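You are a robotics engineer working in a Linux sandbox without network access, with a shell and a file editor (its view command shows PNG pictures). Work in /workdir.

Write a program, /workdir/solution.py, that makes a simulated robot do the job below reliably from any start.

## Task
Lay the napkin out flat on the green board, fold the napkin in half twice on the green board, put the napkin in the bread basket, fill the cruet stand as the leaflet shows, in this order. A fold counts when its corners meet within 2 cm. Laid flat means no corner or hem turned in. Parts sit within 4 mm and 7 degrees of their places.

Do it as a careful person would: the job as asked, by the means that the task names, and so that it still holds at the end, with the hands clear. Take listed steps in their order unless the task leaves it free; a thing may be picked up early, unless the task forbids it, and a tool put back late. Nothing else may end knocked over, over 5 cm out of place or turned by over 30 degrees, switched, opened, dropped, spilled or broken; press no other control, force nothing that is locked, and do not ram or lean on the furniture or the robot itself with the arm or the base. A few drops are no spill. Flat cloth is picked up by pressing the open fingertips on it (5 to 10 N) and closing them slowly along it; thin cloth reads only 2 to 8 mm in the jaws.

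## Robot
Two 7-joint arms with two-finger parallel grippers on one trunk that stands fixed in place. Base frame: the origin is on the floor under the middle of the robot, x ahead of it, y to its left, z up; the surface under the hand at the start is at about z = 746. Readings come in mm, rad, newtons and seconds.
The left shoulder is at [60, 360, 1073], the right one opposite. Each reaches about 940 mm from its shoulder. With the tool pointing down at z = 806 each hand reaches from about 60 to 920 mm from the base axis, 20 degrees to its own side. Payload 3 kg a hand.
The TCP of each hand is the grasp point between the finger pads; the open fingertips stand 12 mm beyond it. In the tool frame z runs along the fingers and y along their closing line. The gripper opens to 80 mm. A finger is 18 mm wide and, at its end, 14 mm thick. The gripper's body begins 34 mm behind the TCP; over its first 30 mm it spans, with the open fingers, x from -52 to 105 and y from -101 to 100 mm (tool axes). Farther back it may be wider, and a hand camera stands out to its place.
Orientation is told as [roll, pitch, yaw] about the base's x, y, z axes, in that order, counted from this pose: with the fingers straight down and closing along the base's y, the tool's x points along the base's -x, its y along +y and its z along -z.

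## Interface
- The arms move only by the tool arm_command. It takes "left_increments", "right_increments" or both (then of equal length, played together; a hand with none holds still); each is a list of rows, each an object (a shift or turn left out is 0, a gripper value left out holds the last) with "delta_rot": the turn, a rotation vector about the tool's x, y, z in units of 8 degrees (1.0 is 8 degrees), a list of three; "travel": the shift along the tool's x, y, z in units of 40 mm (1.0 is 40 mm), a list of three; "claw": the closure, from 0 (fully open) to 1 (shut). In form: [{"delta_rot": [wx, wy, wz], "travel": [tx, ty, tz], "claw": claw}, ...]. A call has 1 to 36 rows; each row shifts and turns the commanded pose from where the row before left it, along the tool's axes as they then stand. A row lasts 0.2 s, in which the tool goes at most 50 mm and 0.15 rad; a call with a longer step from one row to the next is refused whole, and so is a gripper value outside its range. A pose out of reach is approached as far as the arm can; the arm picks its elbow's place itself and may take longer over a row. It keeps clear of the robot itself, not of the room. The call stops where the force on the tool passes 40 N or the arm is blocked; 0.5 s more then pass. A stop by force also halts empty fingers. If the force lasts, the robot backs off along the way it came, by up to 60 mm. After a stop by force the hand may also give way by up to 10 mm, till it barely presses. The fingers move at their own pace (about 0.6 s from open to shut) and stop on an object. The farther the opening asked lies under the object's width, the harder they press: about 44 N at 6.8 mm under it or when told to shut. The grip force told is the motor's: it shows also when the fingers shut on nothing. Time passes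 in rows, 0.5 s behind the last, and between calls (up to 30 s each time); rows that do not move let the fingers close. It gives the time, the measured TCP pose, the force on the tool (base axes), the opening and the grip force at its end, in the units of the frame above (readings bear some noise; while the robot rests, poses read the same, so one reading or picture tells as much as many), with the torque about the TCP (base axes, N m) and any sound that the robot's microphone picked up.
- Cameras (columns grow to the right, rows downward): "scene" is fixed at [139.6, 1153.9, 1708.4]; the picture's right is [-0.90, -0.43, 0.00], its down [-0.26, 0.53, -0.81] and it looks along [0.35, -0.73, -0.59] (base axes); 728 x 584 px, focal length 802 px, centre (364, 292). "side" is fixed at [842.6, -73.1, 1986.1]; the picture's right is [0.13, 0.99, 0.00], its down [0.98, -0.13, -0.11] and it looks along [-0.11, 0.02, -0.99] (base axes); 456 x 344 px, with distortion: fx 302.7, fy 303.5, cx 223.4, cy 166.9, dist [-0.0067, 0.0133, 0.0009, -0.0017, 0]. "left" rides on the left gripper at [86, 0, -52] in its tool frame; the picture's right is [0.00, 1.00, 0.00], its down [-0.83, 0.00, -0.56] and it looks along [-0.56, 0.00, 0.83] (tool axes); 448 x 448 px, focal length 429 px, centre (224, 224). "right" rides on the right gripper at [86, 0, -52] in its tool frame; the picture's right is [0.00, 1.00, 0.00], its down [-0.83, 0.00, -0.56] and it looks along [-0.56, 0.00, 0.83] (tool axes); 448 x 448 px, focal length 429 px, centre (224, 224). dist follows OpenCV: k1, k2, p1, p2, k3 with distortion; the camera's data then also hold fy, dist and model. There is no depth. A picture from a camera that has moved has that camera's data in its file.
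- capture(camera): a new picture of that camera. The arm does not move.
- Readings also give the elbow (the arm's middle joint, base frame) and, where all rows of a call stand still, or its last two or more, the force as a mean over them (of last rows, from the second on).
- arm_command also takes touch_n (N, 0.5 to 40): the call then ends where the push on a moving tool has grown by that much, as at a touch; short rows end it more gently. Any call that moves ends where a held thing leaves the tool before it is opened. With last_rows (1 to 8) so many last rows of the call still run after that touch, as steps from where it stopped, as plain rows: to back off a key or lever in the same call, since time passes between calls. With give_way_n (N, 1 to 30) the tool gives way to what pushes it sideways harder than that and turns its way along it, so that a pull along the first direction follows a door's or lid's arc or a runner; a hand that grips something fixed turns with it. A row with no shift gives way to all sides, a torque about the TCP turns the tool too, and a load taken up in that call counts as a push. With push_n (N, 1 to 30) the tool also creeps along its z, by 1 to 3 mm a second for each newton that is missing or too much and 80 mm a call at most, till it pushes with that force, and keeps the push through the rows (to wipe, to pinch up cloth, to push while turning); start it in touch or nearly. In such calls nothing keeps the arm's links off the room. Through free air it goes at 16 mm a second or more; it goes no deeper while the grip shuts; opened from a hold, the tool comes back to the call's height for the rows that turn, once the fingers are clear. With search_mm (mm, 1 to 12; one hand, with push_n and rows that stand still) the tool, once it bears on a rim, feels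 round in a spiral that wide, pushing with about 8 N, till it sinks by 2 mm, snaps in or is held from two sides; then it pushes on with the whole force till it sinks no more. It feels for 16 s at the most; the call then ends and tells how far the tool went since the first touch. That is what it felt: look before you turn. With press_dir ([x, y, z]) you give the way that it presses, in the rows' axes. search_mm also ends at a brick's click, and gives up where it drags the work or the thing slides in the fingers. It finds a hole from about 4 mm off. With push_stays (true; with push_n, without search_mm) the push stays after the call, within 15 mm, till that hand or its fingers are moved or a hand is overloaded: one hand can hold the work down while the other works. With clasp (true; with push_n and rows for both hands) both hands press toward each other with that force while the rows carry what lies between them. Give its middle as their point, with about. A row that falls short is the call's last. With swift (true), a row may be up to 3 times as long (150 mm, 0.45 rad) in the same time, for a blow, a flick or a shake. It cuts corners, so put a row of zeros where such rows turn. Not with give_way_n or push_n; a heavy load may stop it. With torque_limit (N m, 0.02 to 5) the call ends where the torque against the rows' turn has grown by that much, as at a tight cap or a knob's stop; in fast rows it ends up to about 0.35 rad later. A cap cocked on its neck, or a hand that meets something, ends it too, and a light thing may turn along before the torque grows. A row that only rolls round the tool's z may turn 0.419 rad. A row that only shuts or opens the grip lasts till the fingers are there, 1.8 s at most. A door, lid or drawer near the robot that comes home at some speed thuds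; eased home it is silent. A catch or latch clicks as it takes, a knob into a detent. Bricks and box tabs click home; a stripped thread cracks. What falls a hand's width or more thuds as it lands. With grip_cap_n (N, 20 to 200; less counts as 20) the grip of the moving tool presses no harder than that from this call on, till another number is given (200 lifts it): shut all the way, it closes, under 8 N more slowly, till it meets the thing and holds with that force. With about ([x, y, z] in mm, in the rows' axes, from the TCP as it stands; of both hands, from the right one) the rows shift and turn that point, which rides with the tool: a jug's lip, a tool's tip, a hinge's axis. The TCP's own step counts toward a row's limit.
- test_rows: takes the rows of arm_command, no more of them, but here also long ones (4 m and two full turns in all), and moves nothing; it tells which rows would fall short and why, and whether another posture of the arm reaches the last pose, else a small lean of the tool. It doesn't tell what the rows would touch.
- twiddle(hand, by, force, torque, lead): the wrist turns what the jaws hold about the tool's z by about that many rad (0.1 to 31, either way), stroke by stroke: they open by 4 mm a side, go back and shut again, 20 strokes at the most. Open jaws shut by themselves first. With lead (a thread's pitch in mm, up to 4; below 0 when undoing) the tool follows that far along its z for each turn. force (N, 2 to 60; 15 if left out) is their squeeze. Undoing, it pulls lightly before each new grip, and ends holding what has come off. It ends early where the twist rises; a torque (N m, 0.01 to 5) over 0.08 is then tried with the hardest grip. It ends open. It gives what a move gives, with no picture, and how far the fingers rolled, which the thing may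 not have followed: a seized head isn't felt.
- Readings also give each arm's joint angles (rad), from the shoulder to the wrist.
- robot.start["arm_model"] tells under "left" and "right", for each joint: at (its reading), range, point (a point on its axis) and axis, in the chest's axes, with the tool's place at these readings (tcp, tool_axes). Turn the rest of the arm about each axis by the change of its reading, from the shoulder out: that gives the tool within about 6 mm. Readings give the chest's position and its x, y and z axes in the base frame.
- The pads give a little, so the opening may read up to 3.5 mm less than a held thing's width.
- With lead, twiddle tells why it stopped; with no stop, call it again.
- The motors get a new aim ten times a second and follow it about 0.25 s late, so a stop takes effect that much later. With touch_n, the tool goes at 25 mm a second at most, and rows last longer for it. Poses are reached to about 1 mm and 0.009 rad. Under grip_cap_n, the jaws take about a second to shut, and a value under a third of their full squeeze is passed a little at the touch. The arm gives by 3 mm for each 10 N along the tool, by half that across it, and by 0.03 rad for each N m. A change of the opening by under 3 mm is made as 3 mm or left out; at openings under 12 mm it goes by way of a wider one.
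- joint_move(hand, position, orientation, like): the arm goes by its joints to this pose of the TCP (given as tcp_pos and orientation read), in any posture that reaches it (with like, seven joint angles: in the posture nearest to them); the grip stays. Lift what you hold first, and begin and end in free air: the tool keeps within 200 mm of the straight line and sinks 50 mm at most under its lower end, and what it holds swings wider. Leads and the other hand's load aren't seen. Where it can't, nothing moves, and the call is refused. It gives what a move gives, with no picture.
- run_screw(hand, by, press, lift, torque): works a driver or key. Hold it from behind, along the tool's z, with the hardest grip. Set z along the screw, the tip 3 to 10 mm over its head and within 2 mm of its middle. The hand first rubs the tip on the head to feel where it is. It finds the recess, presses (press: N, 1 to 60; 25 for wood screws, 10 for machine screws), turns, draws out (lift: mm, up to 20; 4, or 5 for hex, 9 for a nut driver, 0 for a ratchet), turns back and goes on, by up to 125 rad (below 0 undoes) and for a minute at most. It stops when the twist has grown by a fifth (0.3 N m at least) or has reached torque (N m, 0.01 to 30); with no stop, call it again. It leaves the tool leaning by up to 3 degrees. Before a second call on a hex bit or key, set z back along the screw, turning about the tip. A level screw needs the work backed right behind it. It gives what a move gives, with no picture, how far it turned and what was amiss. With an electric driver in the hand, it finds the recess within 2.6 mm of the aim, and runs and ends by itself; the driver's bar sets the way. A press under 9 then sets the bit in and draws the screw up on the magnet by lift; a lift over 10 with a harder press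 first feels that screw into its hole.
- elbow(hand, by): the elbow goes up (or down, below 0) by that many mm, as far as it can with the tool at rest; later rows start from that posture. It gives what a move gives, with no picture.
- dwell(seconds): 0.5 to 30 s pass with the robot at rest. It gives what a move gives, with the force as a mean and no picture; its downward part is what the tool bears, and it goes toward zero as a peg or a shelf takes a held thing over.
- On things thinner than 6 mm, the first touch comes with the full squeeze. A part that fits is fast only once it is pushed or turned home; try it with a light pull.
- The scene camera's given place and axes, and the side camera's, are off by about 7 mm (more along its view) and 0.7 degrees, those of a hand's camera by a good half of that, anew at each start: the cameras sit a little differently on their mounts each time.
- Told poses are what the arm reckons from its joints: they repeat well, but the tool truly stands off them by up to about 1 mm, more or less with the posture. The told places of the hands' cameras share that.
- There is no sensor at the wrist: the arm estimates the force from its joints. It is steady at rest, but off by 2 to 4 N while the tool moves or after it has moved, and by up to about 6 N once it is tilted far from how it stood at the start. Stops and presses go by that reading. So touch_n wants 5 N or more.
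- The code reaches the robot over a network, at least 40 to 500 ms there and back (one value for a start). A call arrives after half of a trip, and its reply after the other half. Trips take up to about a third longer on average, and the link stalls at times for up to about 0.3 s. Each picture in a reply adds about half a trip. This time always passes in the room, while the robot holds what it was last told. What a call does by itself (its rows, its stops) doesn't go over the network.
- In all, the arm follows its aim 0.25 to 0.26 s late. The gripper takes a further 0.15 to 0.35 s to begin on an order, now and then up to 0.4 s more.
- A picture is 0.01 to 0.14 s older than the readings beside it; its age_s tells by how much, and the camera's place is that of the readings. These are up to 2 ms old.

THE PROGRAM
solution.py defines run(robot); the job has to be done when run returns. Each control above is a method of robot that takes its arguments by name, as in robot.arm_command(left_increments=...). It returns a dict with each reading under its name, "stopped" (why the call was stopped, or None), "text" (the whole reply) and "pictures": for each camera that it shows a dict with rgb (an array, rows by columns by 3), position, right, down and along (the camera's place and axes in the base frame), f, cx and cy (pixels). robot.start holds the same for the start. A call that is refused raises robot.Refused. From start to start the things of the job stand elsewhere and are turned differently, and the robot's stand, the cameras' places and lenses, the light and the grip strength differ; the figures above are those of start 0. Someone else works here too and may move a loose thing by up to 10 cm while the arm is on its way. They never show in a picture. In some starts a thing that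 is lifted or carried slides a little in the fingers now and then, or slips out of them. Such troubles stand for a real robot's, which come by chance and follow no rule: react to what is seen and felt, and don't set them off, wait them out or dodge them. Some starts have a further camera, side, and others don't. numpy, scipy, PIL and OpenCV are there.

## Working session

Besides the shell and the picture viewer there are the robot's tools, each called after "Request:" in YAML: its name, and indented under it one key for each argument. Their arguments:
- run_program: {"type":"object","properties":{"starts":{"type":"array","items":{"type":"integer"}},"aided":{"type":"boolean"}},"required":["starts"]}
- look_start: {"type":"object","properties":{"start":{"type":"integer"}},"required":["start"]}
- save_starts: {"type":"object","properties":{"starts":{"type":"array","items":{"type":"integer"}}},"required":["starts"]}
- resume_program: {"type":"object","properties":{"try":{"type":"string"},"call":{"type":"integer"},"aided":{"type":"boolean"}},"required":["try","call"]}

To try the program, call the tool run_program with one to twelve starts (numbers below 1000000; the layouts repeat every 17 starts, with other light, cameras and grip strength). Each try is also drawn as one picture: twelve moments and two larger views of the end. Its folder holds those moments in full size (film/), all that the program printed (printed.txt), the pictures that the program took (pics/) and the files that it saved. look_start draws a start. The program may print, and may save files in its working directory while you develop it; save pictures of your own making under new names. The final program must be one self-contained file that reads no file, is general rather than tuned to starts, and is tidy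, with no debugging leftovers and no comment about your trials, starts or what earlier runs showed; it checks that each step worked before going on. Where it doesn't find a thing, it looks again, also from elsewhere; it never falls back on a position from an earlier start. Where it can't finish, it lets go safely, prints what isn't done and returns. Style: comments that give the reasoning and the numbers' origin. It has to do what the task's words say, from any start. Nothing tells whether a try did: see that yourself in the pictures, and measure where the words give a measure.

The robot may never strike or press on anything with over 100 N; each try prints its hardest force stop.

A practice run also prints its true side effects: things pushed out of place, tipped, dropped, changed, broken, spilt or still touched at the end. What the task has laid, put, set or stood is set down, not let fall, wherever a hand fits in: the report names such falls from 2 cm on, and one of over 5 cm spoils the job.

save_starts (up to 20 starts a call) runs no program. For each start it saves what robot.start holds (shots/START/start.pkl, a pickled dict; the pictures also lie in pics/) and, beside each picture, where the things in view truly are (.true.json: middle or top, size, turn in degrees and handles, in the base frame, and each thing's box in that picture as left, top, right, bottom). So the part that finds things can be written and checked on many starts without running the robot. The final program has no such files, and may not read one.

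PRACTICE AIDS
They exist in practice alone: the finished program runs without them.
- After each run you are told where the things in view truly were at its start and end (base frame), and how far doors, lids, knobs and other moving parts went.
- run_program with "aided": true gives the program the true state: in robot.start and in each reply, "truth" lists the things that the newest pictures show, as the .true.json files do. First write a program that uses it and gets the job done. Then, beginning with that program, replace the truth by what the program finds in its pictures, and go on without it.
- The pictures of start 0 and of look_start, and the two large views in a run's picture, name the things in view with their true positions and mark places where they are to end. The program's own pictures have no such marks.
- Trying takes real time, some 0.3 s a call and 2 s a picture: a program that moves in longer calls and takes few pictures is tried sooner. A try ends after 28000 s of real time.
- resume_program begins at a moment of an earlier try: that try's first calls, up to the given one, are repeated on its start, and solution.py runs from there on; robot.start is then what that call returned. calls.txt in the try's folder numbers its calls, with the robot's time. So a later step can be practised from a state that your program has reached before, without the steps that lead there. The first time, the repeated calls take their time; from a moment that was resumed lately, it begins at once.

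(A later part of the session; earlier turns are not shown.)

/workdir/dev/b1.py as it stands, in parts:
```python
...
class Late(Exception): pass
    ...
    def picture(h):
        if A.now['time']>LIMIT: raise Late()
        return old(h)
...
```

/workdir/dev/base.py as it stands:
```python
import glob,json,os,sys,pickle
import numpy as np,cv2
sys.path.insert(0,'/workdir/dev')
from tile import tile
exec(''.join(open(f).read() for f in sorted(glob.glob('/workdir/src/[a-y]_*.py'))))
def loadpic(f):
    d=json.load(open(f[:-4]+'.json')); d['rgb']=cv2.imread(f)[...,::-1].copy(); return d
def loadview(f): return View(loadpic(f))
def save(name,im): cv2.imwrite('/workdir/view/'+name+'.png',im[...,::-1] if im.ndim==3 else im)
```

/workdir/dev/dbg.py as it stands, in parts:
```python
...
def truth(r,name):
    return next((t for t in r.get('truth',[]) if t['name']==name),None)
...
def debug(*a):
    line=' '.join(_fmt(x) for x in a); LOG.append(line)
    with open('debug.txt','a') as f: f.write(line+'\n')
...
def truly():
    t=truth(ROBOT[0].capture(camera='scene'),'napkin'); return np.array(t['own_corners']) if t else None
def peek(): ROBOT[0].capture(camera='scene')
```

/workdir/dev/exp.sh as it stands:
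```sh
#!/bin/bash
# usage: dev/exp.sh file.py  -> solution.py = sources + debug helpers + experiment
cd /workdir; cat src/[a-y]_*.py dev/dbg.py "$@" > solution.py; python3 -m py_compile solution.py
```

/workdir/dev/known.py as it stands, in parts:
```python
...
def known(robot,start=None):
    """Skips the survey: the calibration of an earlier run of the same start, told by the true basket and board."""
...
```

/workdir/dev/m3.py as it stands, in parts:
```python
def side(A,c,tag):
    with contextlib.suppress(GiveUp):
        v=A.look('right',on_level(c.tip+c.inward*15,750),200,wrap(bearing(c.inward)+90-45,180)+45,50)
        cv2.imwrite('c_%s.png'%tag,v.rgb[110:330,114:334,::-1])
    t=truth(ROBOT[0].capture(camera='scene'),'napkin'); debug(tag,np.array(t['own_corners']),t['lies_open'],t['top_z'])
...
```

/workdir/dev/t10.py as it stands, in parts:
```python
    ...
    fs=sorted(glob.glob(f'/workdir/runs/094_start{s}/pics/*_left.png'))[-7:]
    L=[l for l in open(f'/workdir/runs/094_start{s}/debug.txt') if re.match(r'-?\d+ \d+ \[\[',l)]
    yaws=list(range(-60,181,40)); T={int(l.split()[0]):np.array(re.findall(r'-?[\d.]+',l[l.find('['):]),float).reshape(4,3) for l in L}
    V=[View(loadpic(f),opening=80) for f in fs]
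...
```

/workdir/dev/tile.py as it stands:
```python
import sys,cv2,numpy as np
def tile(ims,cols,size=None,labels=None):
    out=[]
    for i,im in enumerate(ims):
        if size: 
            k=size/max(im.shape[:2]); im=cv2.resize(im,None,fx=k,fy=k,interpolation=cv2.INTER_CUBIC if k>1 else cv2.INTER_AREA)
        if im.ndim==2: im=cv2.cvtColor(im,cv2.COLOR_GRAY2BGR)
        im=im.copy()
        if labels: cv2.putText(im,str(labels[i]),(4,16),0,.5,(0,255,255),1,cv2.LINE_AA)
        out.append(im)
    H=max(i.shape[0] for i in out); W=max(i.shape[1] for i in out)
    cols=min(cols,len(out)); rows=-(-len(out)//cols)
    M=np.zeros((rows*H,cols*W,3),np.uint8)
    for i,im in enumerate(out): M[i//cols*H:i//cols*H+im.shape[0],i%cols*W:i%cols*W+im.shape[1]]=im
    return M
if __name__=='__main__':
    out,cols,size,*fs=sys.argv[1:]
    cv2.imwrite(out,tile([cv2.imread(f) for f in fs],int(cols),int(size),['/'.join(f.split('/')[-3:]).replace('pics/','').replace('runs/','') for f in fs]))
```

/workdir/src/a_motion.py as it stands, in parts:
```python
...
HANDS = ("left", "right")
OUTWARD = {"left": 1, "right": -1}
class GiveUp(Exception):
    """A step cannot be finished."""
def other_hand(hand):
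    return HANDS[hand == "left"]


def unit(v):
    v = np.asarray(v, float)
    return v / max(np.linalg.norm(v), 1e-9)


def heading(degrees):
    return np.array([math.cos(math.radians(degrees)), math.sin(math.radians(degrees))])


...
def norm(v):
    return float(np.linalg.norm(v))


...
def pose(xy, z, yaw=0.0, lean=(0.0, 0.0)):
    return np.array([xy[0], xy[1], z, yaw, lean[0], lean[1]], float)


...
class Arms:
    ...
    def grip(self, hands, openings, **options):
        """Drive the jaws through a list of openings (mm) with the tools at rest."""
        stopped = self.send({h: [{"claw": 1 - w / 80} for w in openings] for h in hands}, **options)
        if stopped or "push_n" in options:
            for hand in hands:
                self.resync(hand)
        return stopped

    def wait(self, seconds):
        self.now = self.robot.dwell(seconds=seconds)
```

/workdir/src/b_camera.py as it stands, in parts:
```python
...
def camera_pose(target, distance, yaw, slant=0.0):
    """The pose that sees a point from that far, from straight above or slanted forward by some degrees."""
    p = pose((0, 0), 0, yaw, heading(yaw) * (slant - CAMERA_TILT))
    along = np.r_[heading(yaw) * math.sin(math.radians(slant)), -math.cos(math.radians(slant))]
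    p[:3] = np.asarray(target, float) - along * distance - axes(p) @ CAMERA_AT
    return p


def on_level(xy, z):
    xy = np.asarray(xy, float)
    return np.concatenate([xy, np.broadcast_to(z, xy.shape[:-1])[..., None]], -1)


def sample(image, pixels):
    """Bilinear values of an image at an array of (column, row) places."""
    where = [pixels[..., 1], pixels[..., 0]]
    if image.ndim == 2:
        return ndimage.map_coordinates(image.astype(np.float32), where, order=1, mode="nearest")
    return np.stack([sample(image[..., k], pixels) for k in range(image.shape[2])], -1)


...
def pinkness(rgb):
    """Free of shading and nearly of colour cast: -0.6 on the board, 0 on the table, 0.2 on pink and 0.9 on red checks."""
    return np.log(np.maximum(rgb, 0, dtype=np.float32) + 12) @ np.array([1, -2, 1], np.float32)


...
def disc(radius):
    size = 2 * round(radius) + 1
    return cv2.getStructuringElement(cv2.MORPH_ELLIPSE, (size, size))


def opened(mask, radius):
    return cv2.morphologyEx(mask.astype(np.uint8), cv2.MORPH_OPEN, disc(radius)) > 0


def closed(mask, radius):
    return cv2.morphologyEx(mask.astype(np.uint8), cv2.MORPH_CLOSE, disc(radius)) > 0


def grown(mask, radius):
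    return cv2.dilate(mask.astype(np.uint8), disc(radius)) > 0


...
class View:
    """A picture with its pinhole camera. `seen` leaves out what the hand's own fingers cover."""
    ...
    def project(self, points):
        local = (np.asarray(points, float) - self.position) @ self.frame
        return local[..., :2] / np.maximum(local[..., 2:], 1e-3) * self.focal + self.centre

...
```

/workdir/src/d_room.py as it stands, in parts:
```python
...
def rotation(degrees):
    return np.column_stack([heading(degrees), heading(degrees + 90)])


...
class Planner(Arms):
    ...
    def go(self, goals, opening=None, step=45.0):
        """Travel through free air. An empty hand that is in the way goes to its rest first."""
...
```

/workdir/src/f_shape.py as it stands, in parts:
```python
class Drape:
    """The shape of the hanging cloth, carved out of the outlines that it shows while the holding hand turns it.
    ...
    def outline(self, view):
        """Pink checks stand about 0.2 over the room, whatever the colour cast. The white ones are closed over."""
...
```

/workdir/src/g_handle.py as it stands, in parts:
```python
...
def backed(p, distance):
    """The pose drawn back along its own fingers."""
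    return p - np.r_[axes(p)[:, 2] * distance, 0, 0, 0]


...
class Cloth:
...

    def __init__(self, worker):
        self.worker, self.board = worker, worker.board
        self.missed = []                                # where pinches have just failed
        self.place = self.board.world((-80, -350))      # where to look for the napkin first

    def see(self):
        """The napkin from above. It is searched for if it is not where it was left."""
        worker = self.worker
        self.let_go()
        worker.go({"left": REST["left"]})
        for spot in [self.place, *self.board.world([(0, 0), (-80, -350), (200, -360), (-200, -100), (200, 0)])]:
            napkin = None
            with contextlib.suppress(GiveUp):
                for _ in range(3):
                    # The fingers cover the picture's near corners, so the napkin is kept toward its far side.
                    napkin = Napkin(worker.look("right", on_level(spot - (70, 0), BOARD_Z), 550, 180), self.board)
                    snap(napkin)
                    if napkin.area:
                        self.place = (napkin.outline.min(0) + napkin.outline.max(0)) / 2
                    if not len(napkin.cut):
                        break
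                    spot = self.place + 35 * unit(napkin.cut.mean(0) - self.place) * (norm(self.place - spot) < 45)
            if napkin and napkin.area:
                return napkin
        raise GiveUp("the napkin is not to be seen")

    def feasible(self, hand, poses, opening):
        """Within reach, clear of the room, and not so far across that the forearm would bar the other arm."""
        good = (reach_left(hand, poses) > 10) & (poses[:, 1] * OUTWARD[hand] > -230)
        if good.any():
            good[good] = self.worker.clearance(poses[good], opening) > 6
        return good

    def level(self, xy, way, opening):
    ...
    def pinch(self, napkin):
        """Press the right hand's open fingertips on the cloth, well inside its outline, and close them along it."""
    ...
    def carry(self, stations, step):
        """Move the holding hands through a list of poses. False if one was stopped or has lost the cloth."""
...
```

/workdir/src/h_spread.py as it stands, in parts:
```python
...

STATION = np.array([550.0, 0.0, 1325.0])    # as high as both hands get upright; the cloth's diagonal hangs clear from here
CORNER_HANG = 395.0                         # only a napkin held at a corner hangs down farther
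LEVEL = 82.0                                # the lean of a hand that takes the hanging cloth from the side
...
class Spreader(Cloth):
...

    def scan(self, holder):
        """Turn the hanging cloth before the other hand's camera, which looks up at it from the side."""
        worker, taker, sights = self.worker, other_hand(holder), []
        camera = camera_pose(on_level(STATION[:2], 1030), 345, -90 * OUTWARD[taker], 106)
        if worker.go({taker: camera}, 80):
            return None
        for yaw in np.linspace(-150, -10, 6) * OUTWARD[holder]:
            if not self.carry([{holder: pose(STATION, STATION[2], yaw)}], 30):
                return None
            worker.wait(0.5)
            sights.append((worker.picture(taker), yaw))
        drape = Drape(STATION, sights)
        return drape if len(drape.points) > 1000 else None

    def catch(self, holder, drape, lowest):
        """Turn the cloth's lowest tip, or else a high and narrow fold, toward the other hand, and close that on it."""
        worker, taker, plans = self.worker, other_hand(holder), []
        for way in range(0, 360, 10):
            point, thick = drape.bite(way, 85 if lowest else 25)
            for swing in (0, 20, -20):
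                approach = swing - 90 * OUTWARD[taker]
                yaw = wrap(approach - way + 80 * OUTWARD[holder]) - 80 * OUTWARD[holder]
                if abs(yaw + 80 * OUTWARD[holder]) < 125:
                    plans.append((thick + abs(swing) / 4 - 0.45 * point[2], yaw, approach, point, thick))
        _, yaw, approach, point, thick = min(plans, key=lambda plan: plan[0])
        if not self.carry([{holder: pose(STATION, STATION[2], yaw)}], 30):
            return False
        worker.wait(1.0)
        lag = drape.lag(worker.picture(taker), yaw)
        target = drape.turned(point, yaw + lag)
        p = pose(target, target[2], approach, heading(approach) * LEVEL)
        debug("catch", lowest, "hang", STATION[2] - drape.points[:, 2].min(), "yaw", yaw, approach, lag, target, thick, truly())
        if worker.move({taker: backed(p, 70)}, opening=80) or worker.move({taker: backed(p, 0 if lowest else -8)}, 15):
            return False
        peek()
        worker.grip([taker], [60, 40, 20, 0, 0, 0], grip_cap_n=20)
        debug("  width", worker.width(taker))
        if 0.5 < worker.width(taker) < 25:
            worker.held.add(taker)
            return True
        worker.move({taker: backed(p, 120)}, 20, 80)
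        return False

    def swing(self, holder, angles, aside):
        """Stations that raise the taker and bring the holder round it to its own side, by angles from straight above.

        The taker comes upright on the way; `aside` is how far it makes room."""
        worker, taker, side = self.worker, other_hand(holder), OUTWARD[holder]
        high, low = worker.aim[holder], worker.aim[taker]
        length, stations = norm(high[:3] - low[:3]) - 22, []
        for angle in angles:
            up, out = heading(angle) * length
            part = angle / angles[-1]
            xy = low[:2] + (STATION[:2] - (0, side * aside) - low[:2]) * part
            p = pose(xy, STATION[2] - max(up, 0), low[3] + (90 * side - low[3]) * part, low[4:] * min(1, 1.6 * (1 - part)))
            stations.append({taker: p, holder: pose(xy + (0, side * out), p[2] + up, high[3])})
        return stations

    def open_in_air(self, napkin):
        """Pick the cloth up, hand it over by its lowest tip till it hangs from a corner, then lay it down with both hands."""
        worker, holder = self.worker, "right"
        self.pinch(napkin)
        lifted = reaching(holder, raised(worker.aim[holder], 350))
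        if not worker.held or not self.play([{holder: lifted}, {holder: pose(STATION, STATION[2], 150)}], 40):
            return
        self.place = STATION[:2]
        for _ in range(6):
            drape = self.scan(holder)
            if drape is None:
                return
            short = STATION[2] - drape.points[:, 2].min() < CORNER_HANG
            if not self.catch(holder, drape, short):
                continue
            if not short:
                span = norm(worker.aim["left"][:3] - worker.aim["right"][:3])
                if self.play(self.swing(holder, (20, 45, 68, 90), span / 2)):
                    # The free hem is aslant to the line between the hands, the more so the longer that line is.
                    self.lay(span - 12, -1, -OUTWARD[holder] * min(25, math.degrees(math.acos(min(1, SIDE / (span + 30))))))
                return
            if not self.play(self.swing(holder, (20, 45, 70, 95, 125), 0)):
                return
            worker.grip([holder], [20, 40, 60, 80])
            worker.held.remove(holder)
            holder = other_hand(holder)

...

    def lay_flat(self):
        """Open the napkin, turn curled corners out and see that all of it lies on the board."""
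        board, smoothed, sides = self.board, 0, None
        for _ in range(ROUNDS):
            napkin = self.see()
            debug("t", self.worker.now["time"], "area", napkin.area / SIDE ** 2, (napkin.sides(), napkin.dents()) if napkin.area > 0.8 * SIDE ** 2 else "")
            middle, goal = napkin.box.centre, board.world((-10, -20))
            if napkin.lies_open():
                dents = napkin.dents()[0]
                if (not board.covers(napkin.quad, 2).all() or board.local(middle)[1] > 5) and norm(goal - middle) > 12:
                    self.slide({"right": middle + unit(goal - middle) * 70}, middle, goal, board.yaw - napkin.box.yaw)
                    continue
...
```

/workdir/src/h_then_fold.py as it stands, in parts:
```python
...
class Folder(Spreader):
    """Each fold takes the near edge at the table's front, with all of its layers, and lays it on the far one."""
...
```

View /workdir/view/a.png

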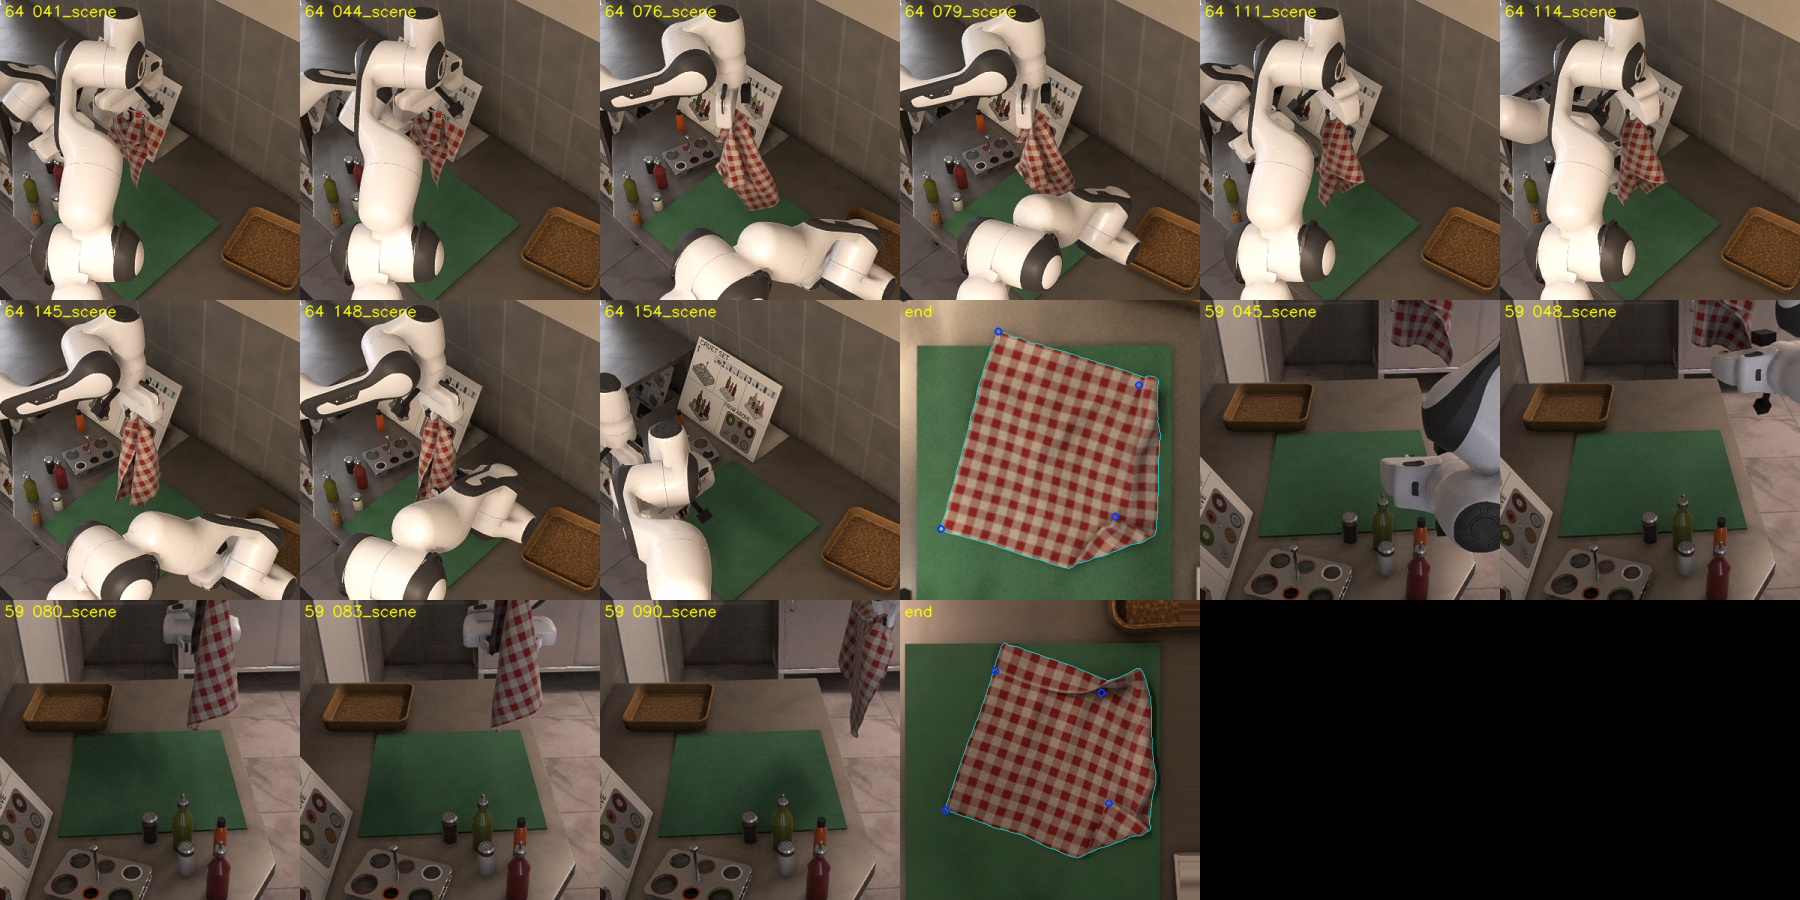

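```bash
cd /workdir; cat > dev/t11.py <<'EOF'
exec(open('/workdir/dev/base.py').read())
ims=[];lab=[]
D=Drape.__new__(Drape); D.axis=np.array([550.,0])
for run in sys.argv[1:]:
  for f in sorted(glob.glob(f'/workdir/runs/{run}/pics/*t.png')):
    v=View(loadpic(f),opening=80)
    if v.frame[2,2]<0.1: continue
    im=v.rgb.copy(); c=cv2.findContours(D.outline(v).astype(np.uint8),0,1)[0]; im=np.clip(im*1.3,0,255).astype(np.uint8); cv2.drawContours(im,c,-1,(0,255,255),1); ims.append(im[::-1,::-1,::-1][60:,50:-50].copy()); lab.append(f.split('/')[-1][:-4])
cv2.imwrite('/workdir/view/a.png',tile(ims,7,290,lab))
EOF
python3 dev/t11.py 095_start64
```

```text
(no output)
```

View /workdir/view/a.png

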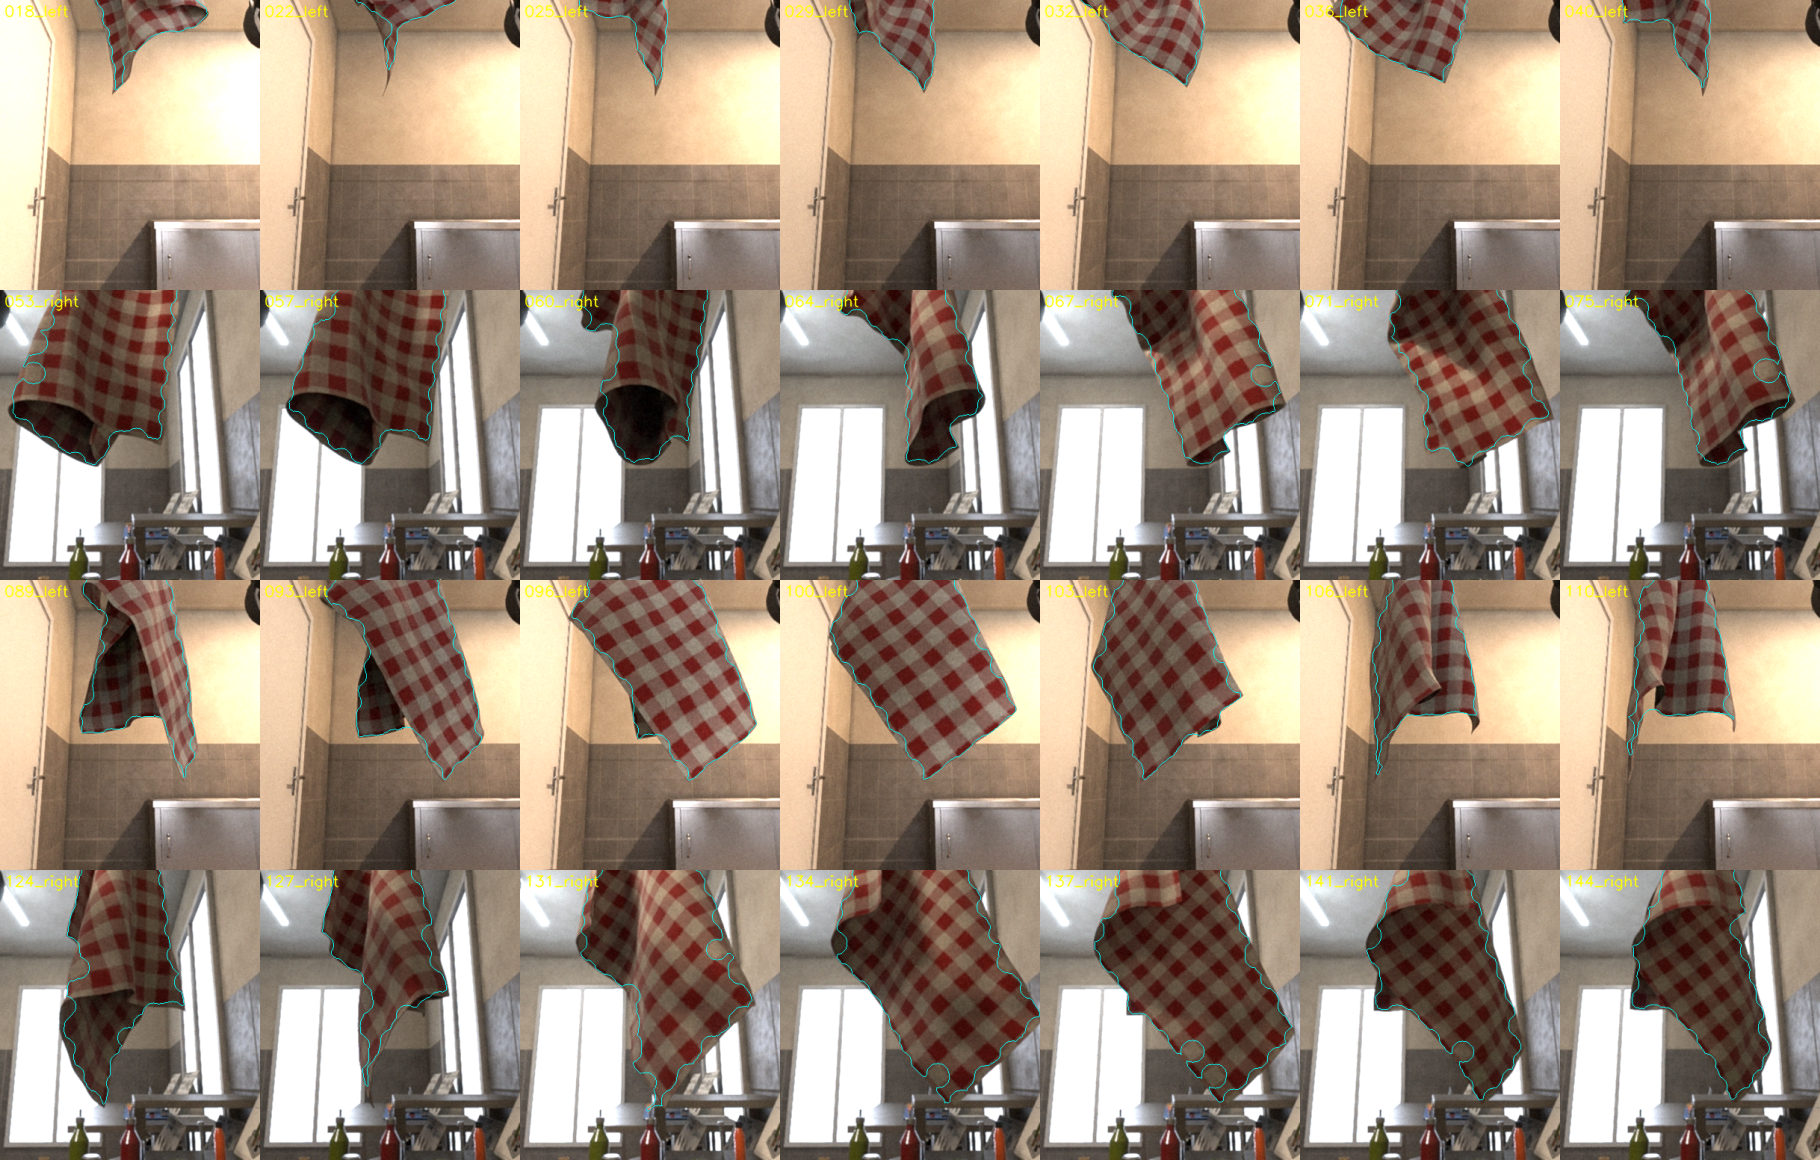

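```bash
cd /workdir; cat > src/f_shape.py <<'EOF'


class Drape:
    """The shape of the hanging cloth, carved out of the outlines that it shows while the holding hand turns it.

    `points` are the middles of 4 mm cubes, round the holder's axis and as they would stand with its yaw at 0."""

    PITCH = 4.0
    LOWEST, HIGHEST = 905.0, 1210.0     # lower down the bottles show behind the cloth

    def __init__(self, axis, sights):
        self.axis = np.array(axis[:2], float)
        ticks = np.arange(-140, 141, self.PITCH)
        points = np.stack(np.meshgrid(ticks, ticks, np.arange(self.LOWEST, self.HIGHEST, self.PITCH)), -1).reshape(-1, 3)
        # The cloth sways a little from one picture to the next, so each outline is given 3 mm more.
        misses = sum(sample(grown(self.outline(view), 4), view.project(self.turned(points, yaw))) < 0.5 for view, yaw in sights)
        self.points = points[misses == 0]
        # A tip is lost in the one view that sees it edge-on.
        self.with_tips = points[misses <= 1]

    def turned(self, points, yaw):
        return np.concatenate([self.axis + points[..., :2] @ rotation(yaw).T, points[..., 2:]], -1)

    def outline(self, view):
        """Pink checks stand about 0.2 over the room, whatever the colour cast. The white ones are closed over."""
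        pink = cv2.GaussianBlur(pinkness(view.rgb), (0, 0), 1)
        rays = view.rays(np.stack(np.indices(pink.shape)[::-1], -1))
        home = self.axis - view.position[:2]
        at_axis = view.position + rays * (norm(home) / (rays[..., :2] @ unit(home)))[..., None]
        near = (np.linalg.norm(at_axis[..., :2] - self.axis, axis=-1) < 150) & (at_axis[..., 2] > self.LOWEST - 5) & view.seen
        coloured = opened(near & (pink > np.percentile(pink[near], 30) + 0.15), 1)
        labels, count = ndimage.label(grown(coloured, 6))
        reds = np.bincount(labels[coloured & (pink > 0.4)], minlength=count + 1)
        return ndimage.binary_fill_holes(closed(coloured & (labels == np.argmax(reds)), 22))

    def lag(self, view, yaw):
        """By how many degrees the cloth stands turned against the hand in this view."""
        seen = grown(self.outline(view), 4)[::8, ::8]

        def misfit(more):
            pixels = np.clip((view.project(self.turned(self.points, yaw + more)) / 8).round().astype(int), 0, len(seen) - 1)
            expected = np.zeros_like(seen)
            expected[pixels[:, 1], pixels[:, 0]] = True
            return (expected ^ seen).sum() + abs(more) / 2
        return min(range(-36, 37, 3), key=misfit)

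    def tip(self):
        points = self.with_tips
        lowest = points[points[:, 2] <= np.sort(points[:, 2])[3]]
        return np.median(lowest, 0)

    def bite(self, way, lowest):
        """Where level fingers that come along a bearing take the lowest tip, or else the fold that stands out toward them.

        Returns that point, 20 mm above the cloth's end, and how thick the cloth is there across the fingers."""
        points = self.with_tips if lowest else self.points
        along, across = (points[:, :2] @ rotation(way)).T
        end = self.tip() if lowest else points[np.argmin(np.c_[along, points[:, 2]] @ heading(25))]
        depth, level = end[:2] @ heading(way) + (-3 if lowest else 26), end[2] + 22
        taken = across[(np.abs(points[:, 2] - level) < 7) & (along < depth + 10) & (np.linalg.norm(points[:, :2] - end[:2], axis=1) < 70)]
        if not len(taken):
            return end, math.inf
        aside = end[:2] @ heading(way + 90) if lowest else (taken.min() + taken.max()) / 2
        return np.r_[rotation(way) @ (depth, aside), level], 2 * np.abs(taken - aside).max()
EOF
python3 - <<'EOF'
s=open('/workdir/src/h_spread.py').read()
s=s.replace('drape.bite(way, 85 if lowest else 25)','drape.bite(way, lowest)').replace('drape.points[:, 2].min()','drape.tip()[2]').replace('backed(p, 0 if lowest else -8)','p').replace('CORNER_HANG = 395.0','CORNER_HANG = 400.0')
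s=s.replace('''    def swing(self, holder, angles, aside):
        """Stations that raise the taker and bring the holder round it to its own side, by angles from straight above.

        The taker comes upright on the way; `aside` is how far it makes room."""''','''    def swing(self, holder, angles, abreast):
        """Stations that raise the taker and bring the holder round it to its own side, by angles from straight above.

        For the hands to end abreast, the taker makes room and comes upright on the way."""''')
s=s.replace('''            xy = low[:2] + (STATION[:2] - (0, side * aside) - low[:2]) * part
            p = pose(xy, STATION[2] - max(up, 0), low[3] + (90 * side - low[3]) * part, low[4:] * min(1, 1.6 * (1 - part)))
''','''            xy = low[:2] + (STATION[:2] - (0, side * length / 2 * abreast) - low[:2]) * part
            yaw = low[3] + (90 * side - low[3]) * part
            p = pose(xy, STATION[2] - max(up, 0), yaw, heading(yaw) * LEVEL * (min(1, 2.5 * (1 - part)) if abreast else 1))
''').replace('(20, 45, 68, 90), span / 2)','(20, 45, 68, 90), True)').replace('(20, 45, 70, 95, 125), 0)','(20, 45, 70, 95, 125), False)')
s=s.replace('''        if worker.go({taker: camera}, 80):
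            return None
        for yaw in np.linspace(-150, -10, 6) * OUTWARD[holder]:''','''        if worker.go({taker: camera}, 80):
            debug("scan no way")
            return None
        for yaw in np.linspace(-150, -10, 6) * OUTWARD[holder]:''')
s=s.replace("        peek()\n        worker.grip([taker]","        worker.grip([taker]").replace("            peek()\n","")
open('/workdir/src/h_spread.py','w').write(s)
EOF
cat > dev/t12.py <<'EOF'
exec(open('/workdir/dev/base.py').read())
import re
for run in sys.argv[1:]:
  for d in sorted(glob.glob(f'/workdir/runs/{run}*')):
    V=[(f,View(loadpic(f),opening=80)) for f in sorted(glob.glob(d+'/pics/*t.png'))]; V=[x for x in V if x[1].frame[2,2]>0.1]
    L=[l for l in open(d+'/debug.txt') if l.startswith('catch')]
    for k,l in enumerate(L):
        vs=V[7*k:7*k+7]; side=1 if 'right' in vs[0][0].split('/')[-1] else -1
        D=Drape((550,0),[(v,y*side) for (_,v),y in zip(vs,np.linspace(-150,-10,6))])
        yaw=float(l.split()[5]); T=np.array(re.findall(r'-?[\d.]+',l[l.find('[['):]),float).reshape(4,3); lag=D.lag(vs[6][1],yaw)
        tip=D.turned(D.tip(),yaw+lag); print(d[-2:],k,'lag',lag,'tip',tip.round(),'err',(tip-T[np.argmin(np.linalg.norm(T-tip,axis=1))]).round(),'lowest true',T[:,2].min(),'thin',min(D.bite(w,True)[1] for w in range(0,360,10)).round())
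EOF
python3 dev/t12.py 095
```

```text
55 0 lag -21 tip [ 519.    8. 1117.] err [-5. 18.  5.] lowest true 1112.0 thin 56.0
59 0 lag -27 tip [ 486.    8. 1053.] err [ 3. 22.  5.] lowest true 1048.0 thin 38.0
59 1 lag 18 tip [542.  -5. 969.] err [-42. -15. -34.] lowest true 907.0 thin 63.0
60 0 lag 3 tip [ 484.   -8. 1129.] err [  1. -30.  28.] lowest true 1101.0 thin 57.0
64 0 lag 0 tip [ 544.  -16. 1081.] err [10. 13. 10.] lowest true 1071.0 thin 29.0
64 1 lag 3 tip [571. -35. 969.] err [-32.  -4. -12.] lowest true 981.0 thin 71.0
64 2 lag 12 tip [595.  34. 949.] err [-8.  4.  4.] lowest true 945.0 thin 27.0
64 3 lag 0 tip [614.  16. 929.] err [24.  2. 15.] lowest true 914.0 thin 48.0
```

```bash
cd /workdir; sed -i 's/\[60:,50:-50\]/[30:,40:-40]/; s/tile(ims,7,290,lab)/tile(ims,7,270,lab)/' dev/t11.py; python3 dev/t11.py 095_start55 095_start60 095_start59
```

```text
(no output)
```

View /workdir/view/a.png

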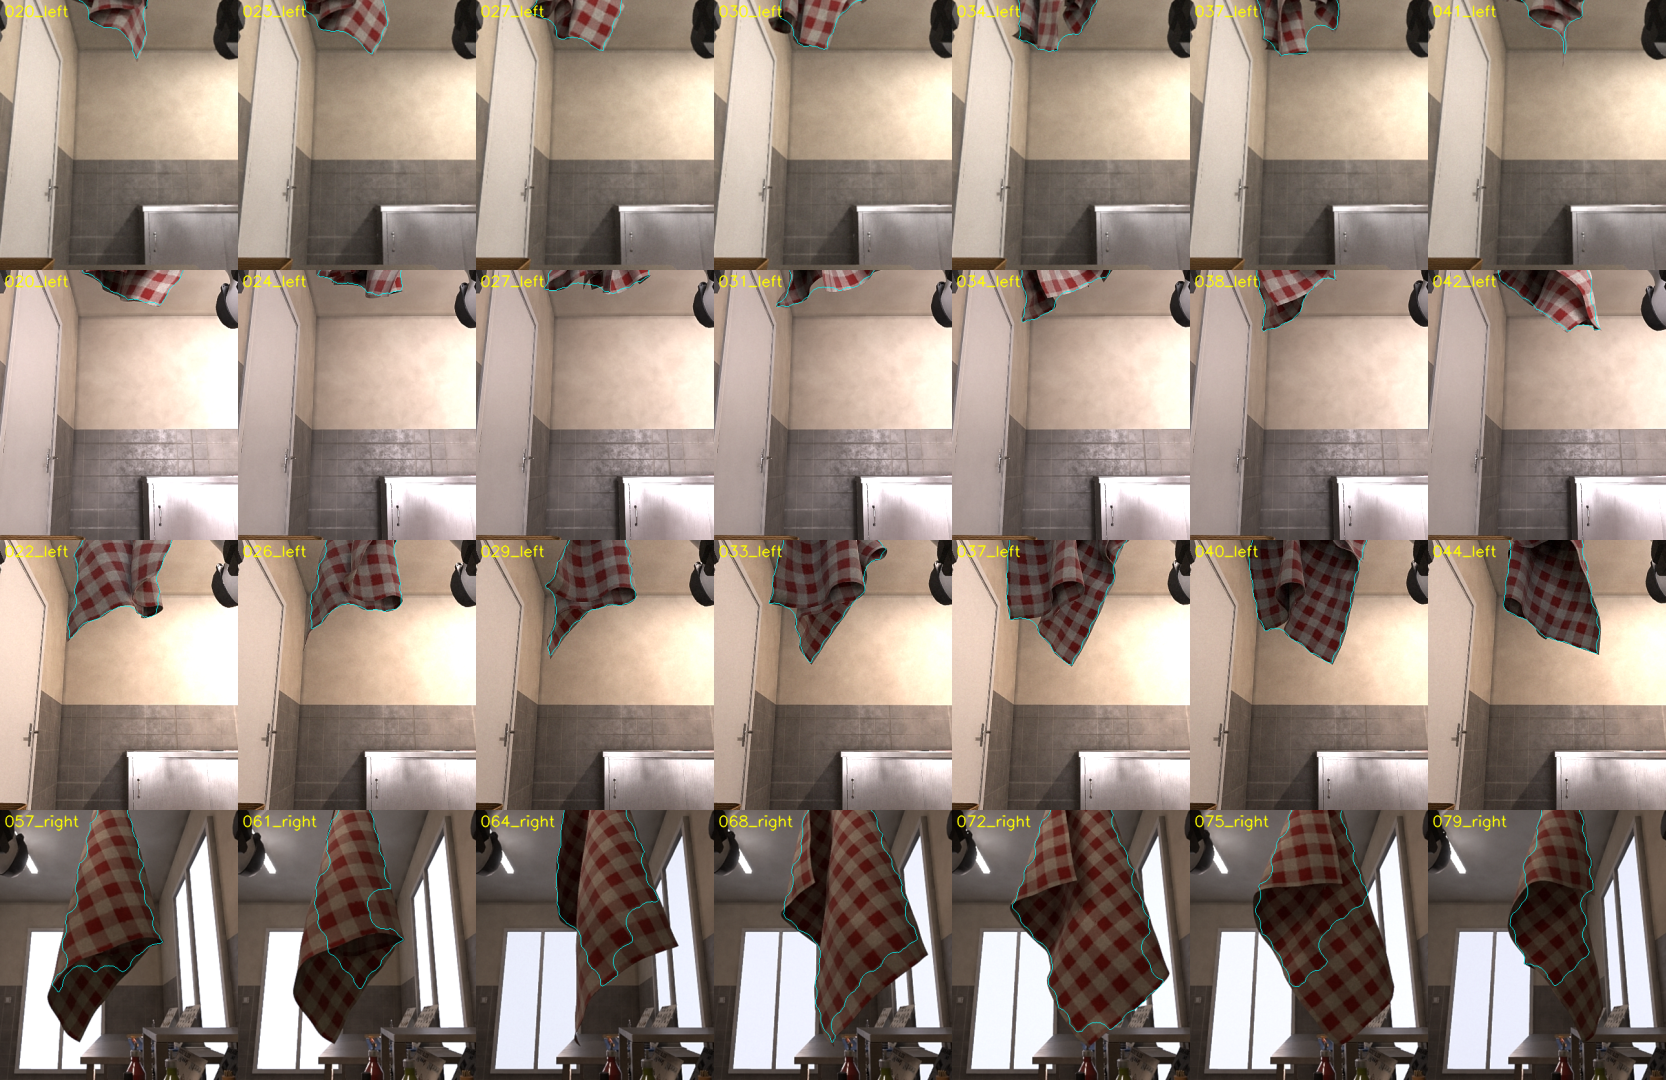

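```bash
cd /workdir; python3 - <<'EOF'
s=open('/workdir/src/f_shape.py').read()
a=s.index('    def outline(self, view):'); b=s.index('    def tip(self):')
s=s[:a]+'''    def lag(self, view, outline, yaw):
        """By how many degrees the cloth stands turned against the hand in this view."""
        seen = grown(outline, 4)[::8, ::8]

        def misfit(more):
            pixels = np.clip((view.project(self.turned(self.points, yaw + more)) / 8).round().astype(int), 0, len(seen) - 1)
            expected = np.zeros_like(seen)
            expected[pixels[:, 1], pixels[:, 0]] = True
            return (expected ^ seen).sum() + abs(more) / 2
        return min(range(-36, 37, 3), key=misfit)

'''+s[b:]
a=s.index('class Drape:'); b=s.index('    def lag(')
s='''

STATION = np.array([550.0, 0.0])    # where the cloth is hung up, midway between the shoulders
HANG_Z = 1325.0                     # as high as an upright hand gets there; the cloth's diagonal hangs clear from it
HORIZON = 900.0                     # lower down the bottles show behind the hanging cloth


def at_station(view):
    """Where each pixel's ray passes the station."""
    rays, home = view.rays(np.stack(np.indices(view.seen.shape)[::-1], -1)), STATION - view.position[:2]
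    return view.position + rays * (norm(home) / (rays[..., :2] @ unit(home)))[..., None]


def hanging_outline(view, empty):
    """What is pinker than in the same view without the cloth, or much darker. Checks that are neither are closed over."""
    now, then = (cv2.GaussianBlur(v.rgb.astype(np.float32), (0, 0), 1) for v in (view, empty))
    places = at_station(view)
    near = (np.linalg.norm(places[..., :2] - STATION, axis=-1) < 150) & (places[..., 2] > HORIZON) & view.seen
    # The camera sets its exposure anew; the least of some neighbours forgives a pixel's shift.
    darker = np.log((cv2.erode(then.mean(-1), disc(1)) + 12) / (now.mean(-1) + 12))
    darker -= np.median(darker[~near & (then.max(-1) < 240)])
    pinker = pinkness(now) - cv2.dilate(pinkness(then), disc(1))
    changed = near & ((darker > 0.3) | opened(pinker > 0.12, 1))
    red = changed & (pinker > 0.3)
    changed &= grown(red, 40)
    labels, count = ndimage.label(closed(changed, 14))
    reds = np.bincount(labels[red], minlength=count + 1)
    return ndimage.binary_fill_holes(labels == np.argmax(reds)) & (reds.max() > 100)


class Drape:
    """The shape of the hanging cloth, carved out of the outlines that it shows while the holding hand turns it.

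    `points` are the middles of 4 mm cubes, round the holder's axis and as they would stand with its yaw at 0."""

    def __init__(self, sights):
        ticks = np.arange(-140.0, 141, 4)
        points = np.stack(np.meshgrid(ticks, ticks, np.arange(HORIZON, HORIZON + 270, 4)), -1).reshape(-1, 3)
        # The cloth sways a little from one picture to the next, so each outline is given 3 mm more.
        misses = sum(sample(grown(outline, 4), view.project(self.turned(points, yaw))) < 0.5 for view, outline, yaw in sights)
        self.points = points[misses == 0]
        # A tip may be lost in the one view that sees it edge-on.
        self.with_tips = points[misses <= 1]

    @staticmethod
    def turned(points, yaw):
        return np.concatenate([STATION + points[..., :2] @ rotation(yaw).T, points[..., 2:]], -1)

'''+s[b:]
open('/workdir/src/f_shape.py','w').write(s)

s=open('/workdir/src/h_spread.py').read()
s=s.replace('''STATION = np.array([550.0, 0.0, 1325.0])    # as high as both hands get upright; the cloth's diagonal hangs clear from here
''','')
a=s.index('    def scan(self'); b=s.index('    def catch(')
s=s[:a]+'''    def __init__(self, worker):
        super().__init__(worker)
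        self.backgrounds = {}

    def at_posts(self, holder):
        """One hand above the station, and the other one's camera looking up at it from the side."""
        taker = other_hand(holder)
        return {holder: pose(STATION, HANG_Z, -150 * OUTWARD[holder]),
                taker: camera_pose(on_level(STATION, 1020), 345, -90 * OUTWARD[taker], 104)}

    def sight(self, taker, yaw):
        view = self.worker.picture(taker)
        debug("   true", yaw, ROBOT[0].n, (truth(ROBOT[0].last, "napkin") or {}).get("own_corners"))
        return view, hanging_outline(view, self.backgrounds[taker]), yaw

    def scan(self, holder):
        """Turn the hanging cloth before the other hand's camera. Returns its shape, or None."""
        worker, taker, posts, sights = self.worker, other_hand(holder), self.at_posts(holder), []
        if worker.go({taker: posts[taker]}, 80) or not self.carry([{holder: posts[holder]}], 30):
            debug("scan no way")
            return None
        view, outline, _ = self.sight(taker, 0)
        # A short hang is let down till its tip is before the camera.
        lowest = at_station(view)[outline, 2].min(initial=1130)
        for yaw in np.linspace(-150, -10, 6) * OUTWARD[holder]:
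            if not self.carry([{holder: pose(STATION, HANG_Z - max(0, lowest - 985), yaw)}], 25):
                return None
            worker.wait(0.5)
            sights.append(self.sight(taker, yaw))
        drape = Drape(sights)
        return drape if len(drape.points) > 1000 else None

'''+s[b:]
s=s.replace('''        if not self.carry([{holder: pose(STATION, STATION[2], yaw)}], 30):
            return False
        worker.wait(1.0)
        lag = drape.lag(worker.picture(taker), yaw)''','''        if not self.carry([{holder: pose(STATION, worker.aim[holder][2], yaw)}], 25):
            return False
        worker.wait(1.0)
        lag = drape.lag(*self.sight(taker, yaw))''').replace('"hang", STATION[2] - drape.tip()[2]','"hang", worker.aim[holder][2] - drape.tip()[2]').replace(', thick, truly())',', thick)')
s=s.replace('short = STATION[2] - drape.tip()[2]','short = worker.aim[holder][2] - drape.tip()[2]').replace('STATION[2]','HANG_Z').replace('STATION[:2]','STATION')
s=s.replace('''        worker, holder = self.worker, "right"
        self.pinch(napkin)
''','''        worker, holder = self.worker, "right"
        self.pinch(napkin)
''')
s=s.replace('''            p = pose(xy, HANG_Z - max(up, 0), yaw,''','''            p = pose(xy, min(HANG_Z - max(up, 0), low[2] + (HANG_Z - low[2]) * angle / 80), yaw,''')
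s=s.replace('''    def lay_flat(self):
        """Open the napkin, turn curled corners out and see that all of it lies on the board."""
        board, smoothed, sides = self.board, 0, None
''','''    def learn_backgrounds(self):
        for holder in HANDS:
            taker = other_hand(holder)
            if taker not in self.backgrounds:
                posts = self.at_posts(holder)
                if self.worker.go({taker: posts[taker]}, 80) or self.worker.go({holder: posts[holder]}):
                    raise GiveUp("the hands do not get to where the napkin is to hang")
                self.backgrounds[taker] = self.worker.picture(taker)

    def lay_flat(self):
        """Open the napkin, turn curled corners out and see that all of it lies on the board."""
        board, smoothed, sides = self.board, 0, None
        self.learn_backgrounds()
''')
open('/workdir/src/h_spread.py','w').write(s)
EOF
cat > dev/a3.py <<'EOF'
LIMIT=520
class Late(Exception): pass
def run(robot):
    robot,A=known(robot); C=Folder(A); old=C.see
    def see():
        N=old()
        if A.now['time']>LIMIT: raise Late()
        return N
    C.see=see
    try: C.lay_flat(); debug('FLAT',A.now['time'])
    except (GiveUp,Late) as e: debug('GIVEUP',repr(e))
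EOF
dev/exp.sh dev/arm0.py dev/known.py dev/a3.py
```

```text
(no output)
```

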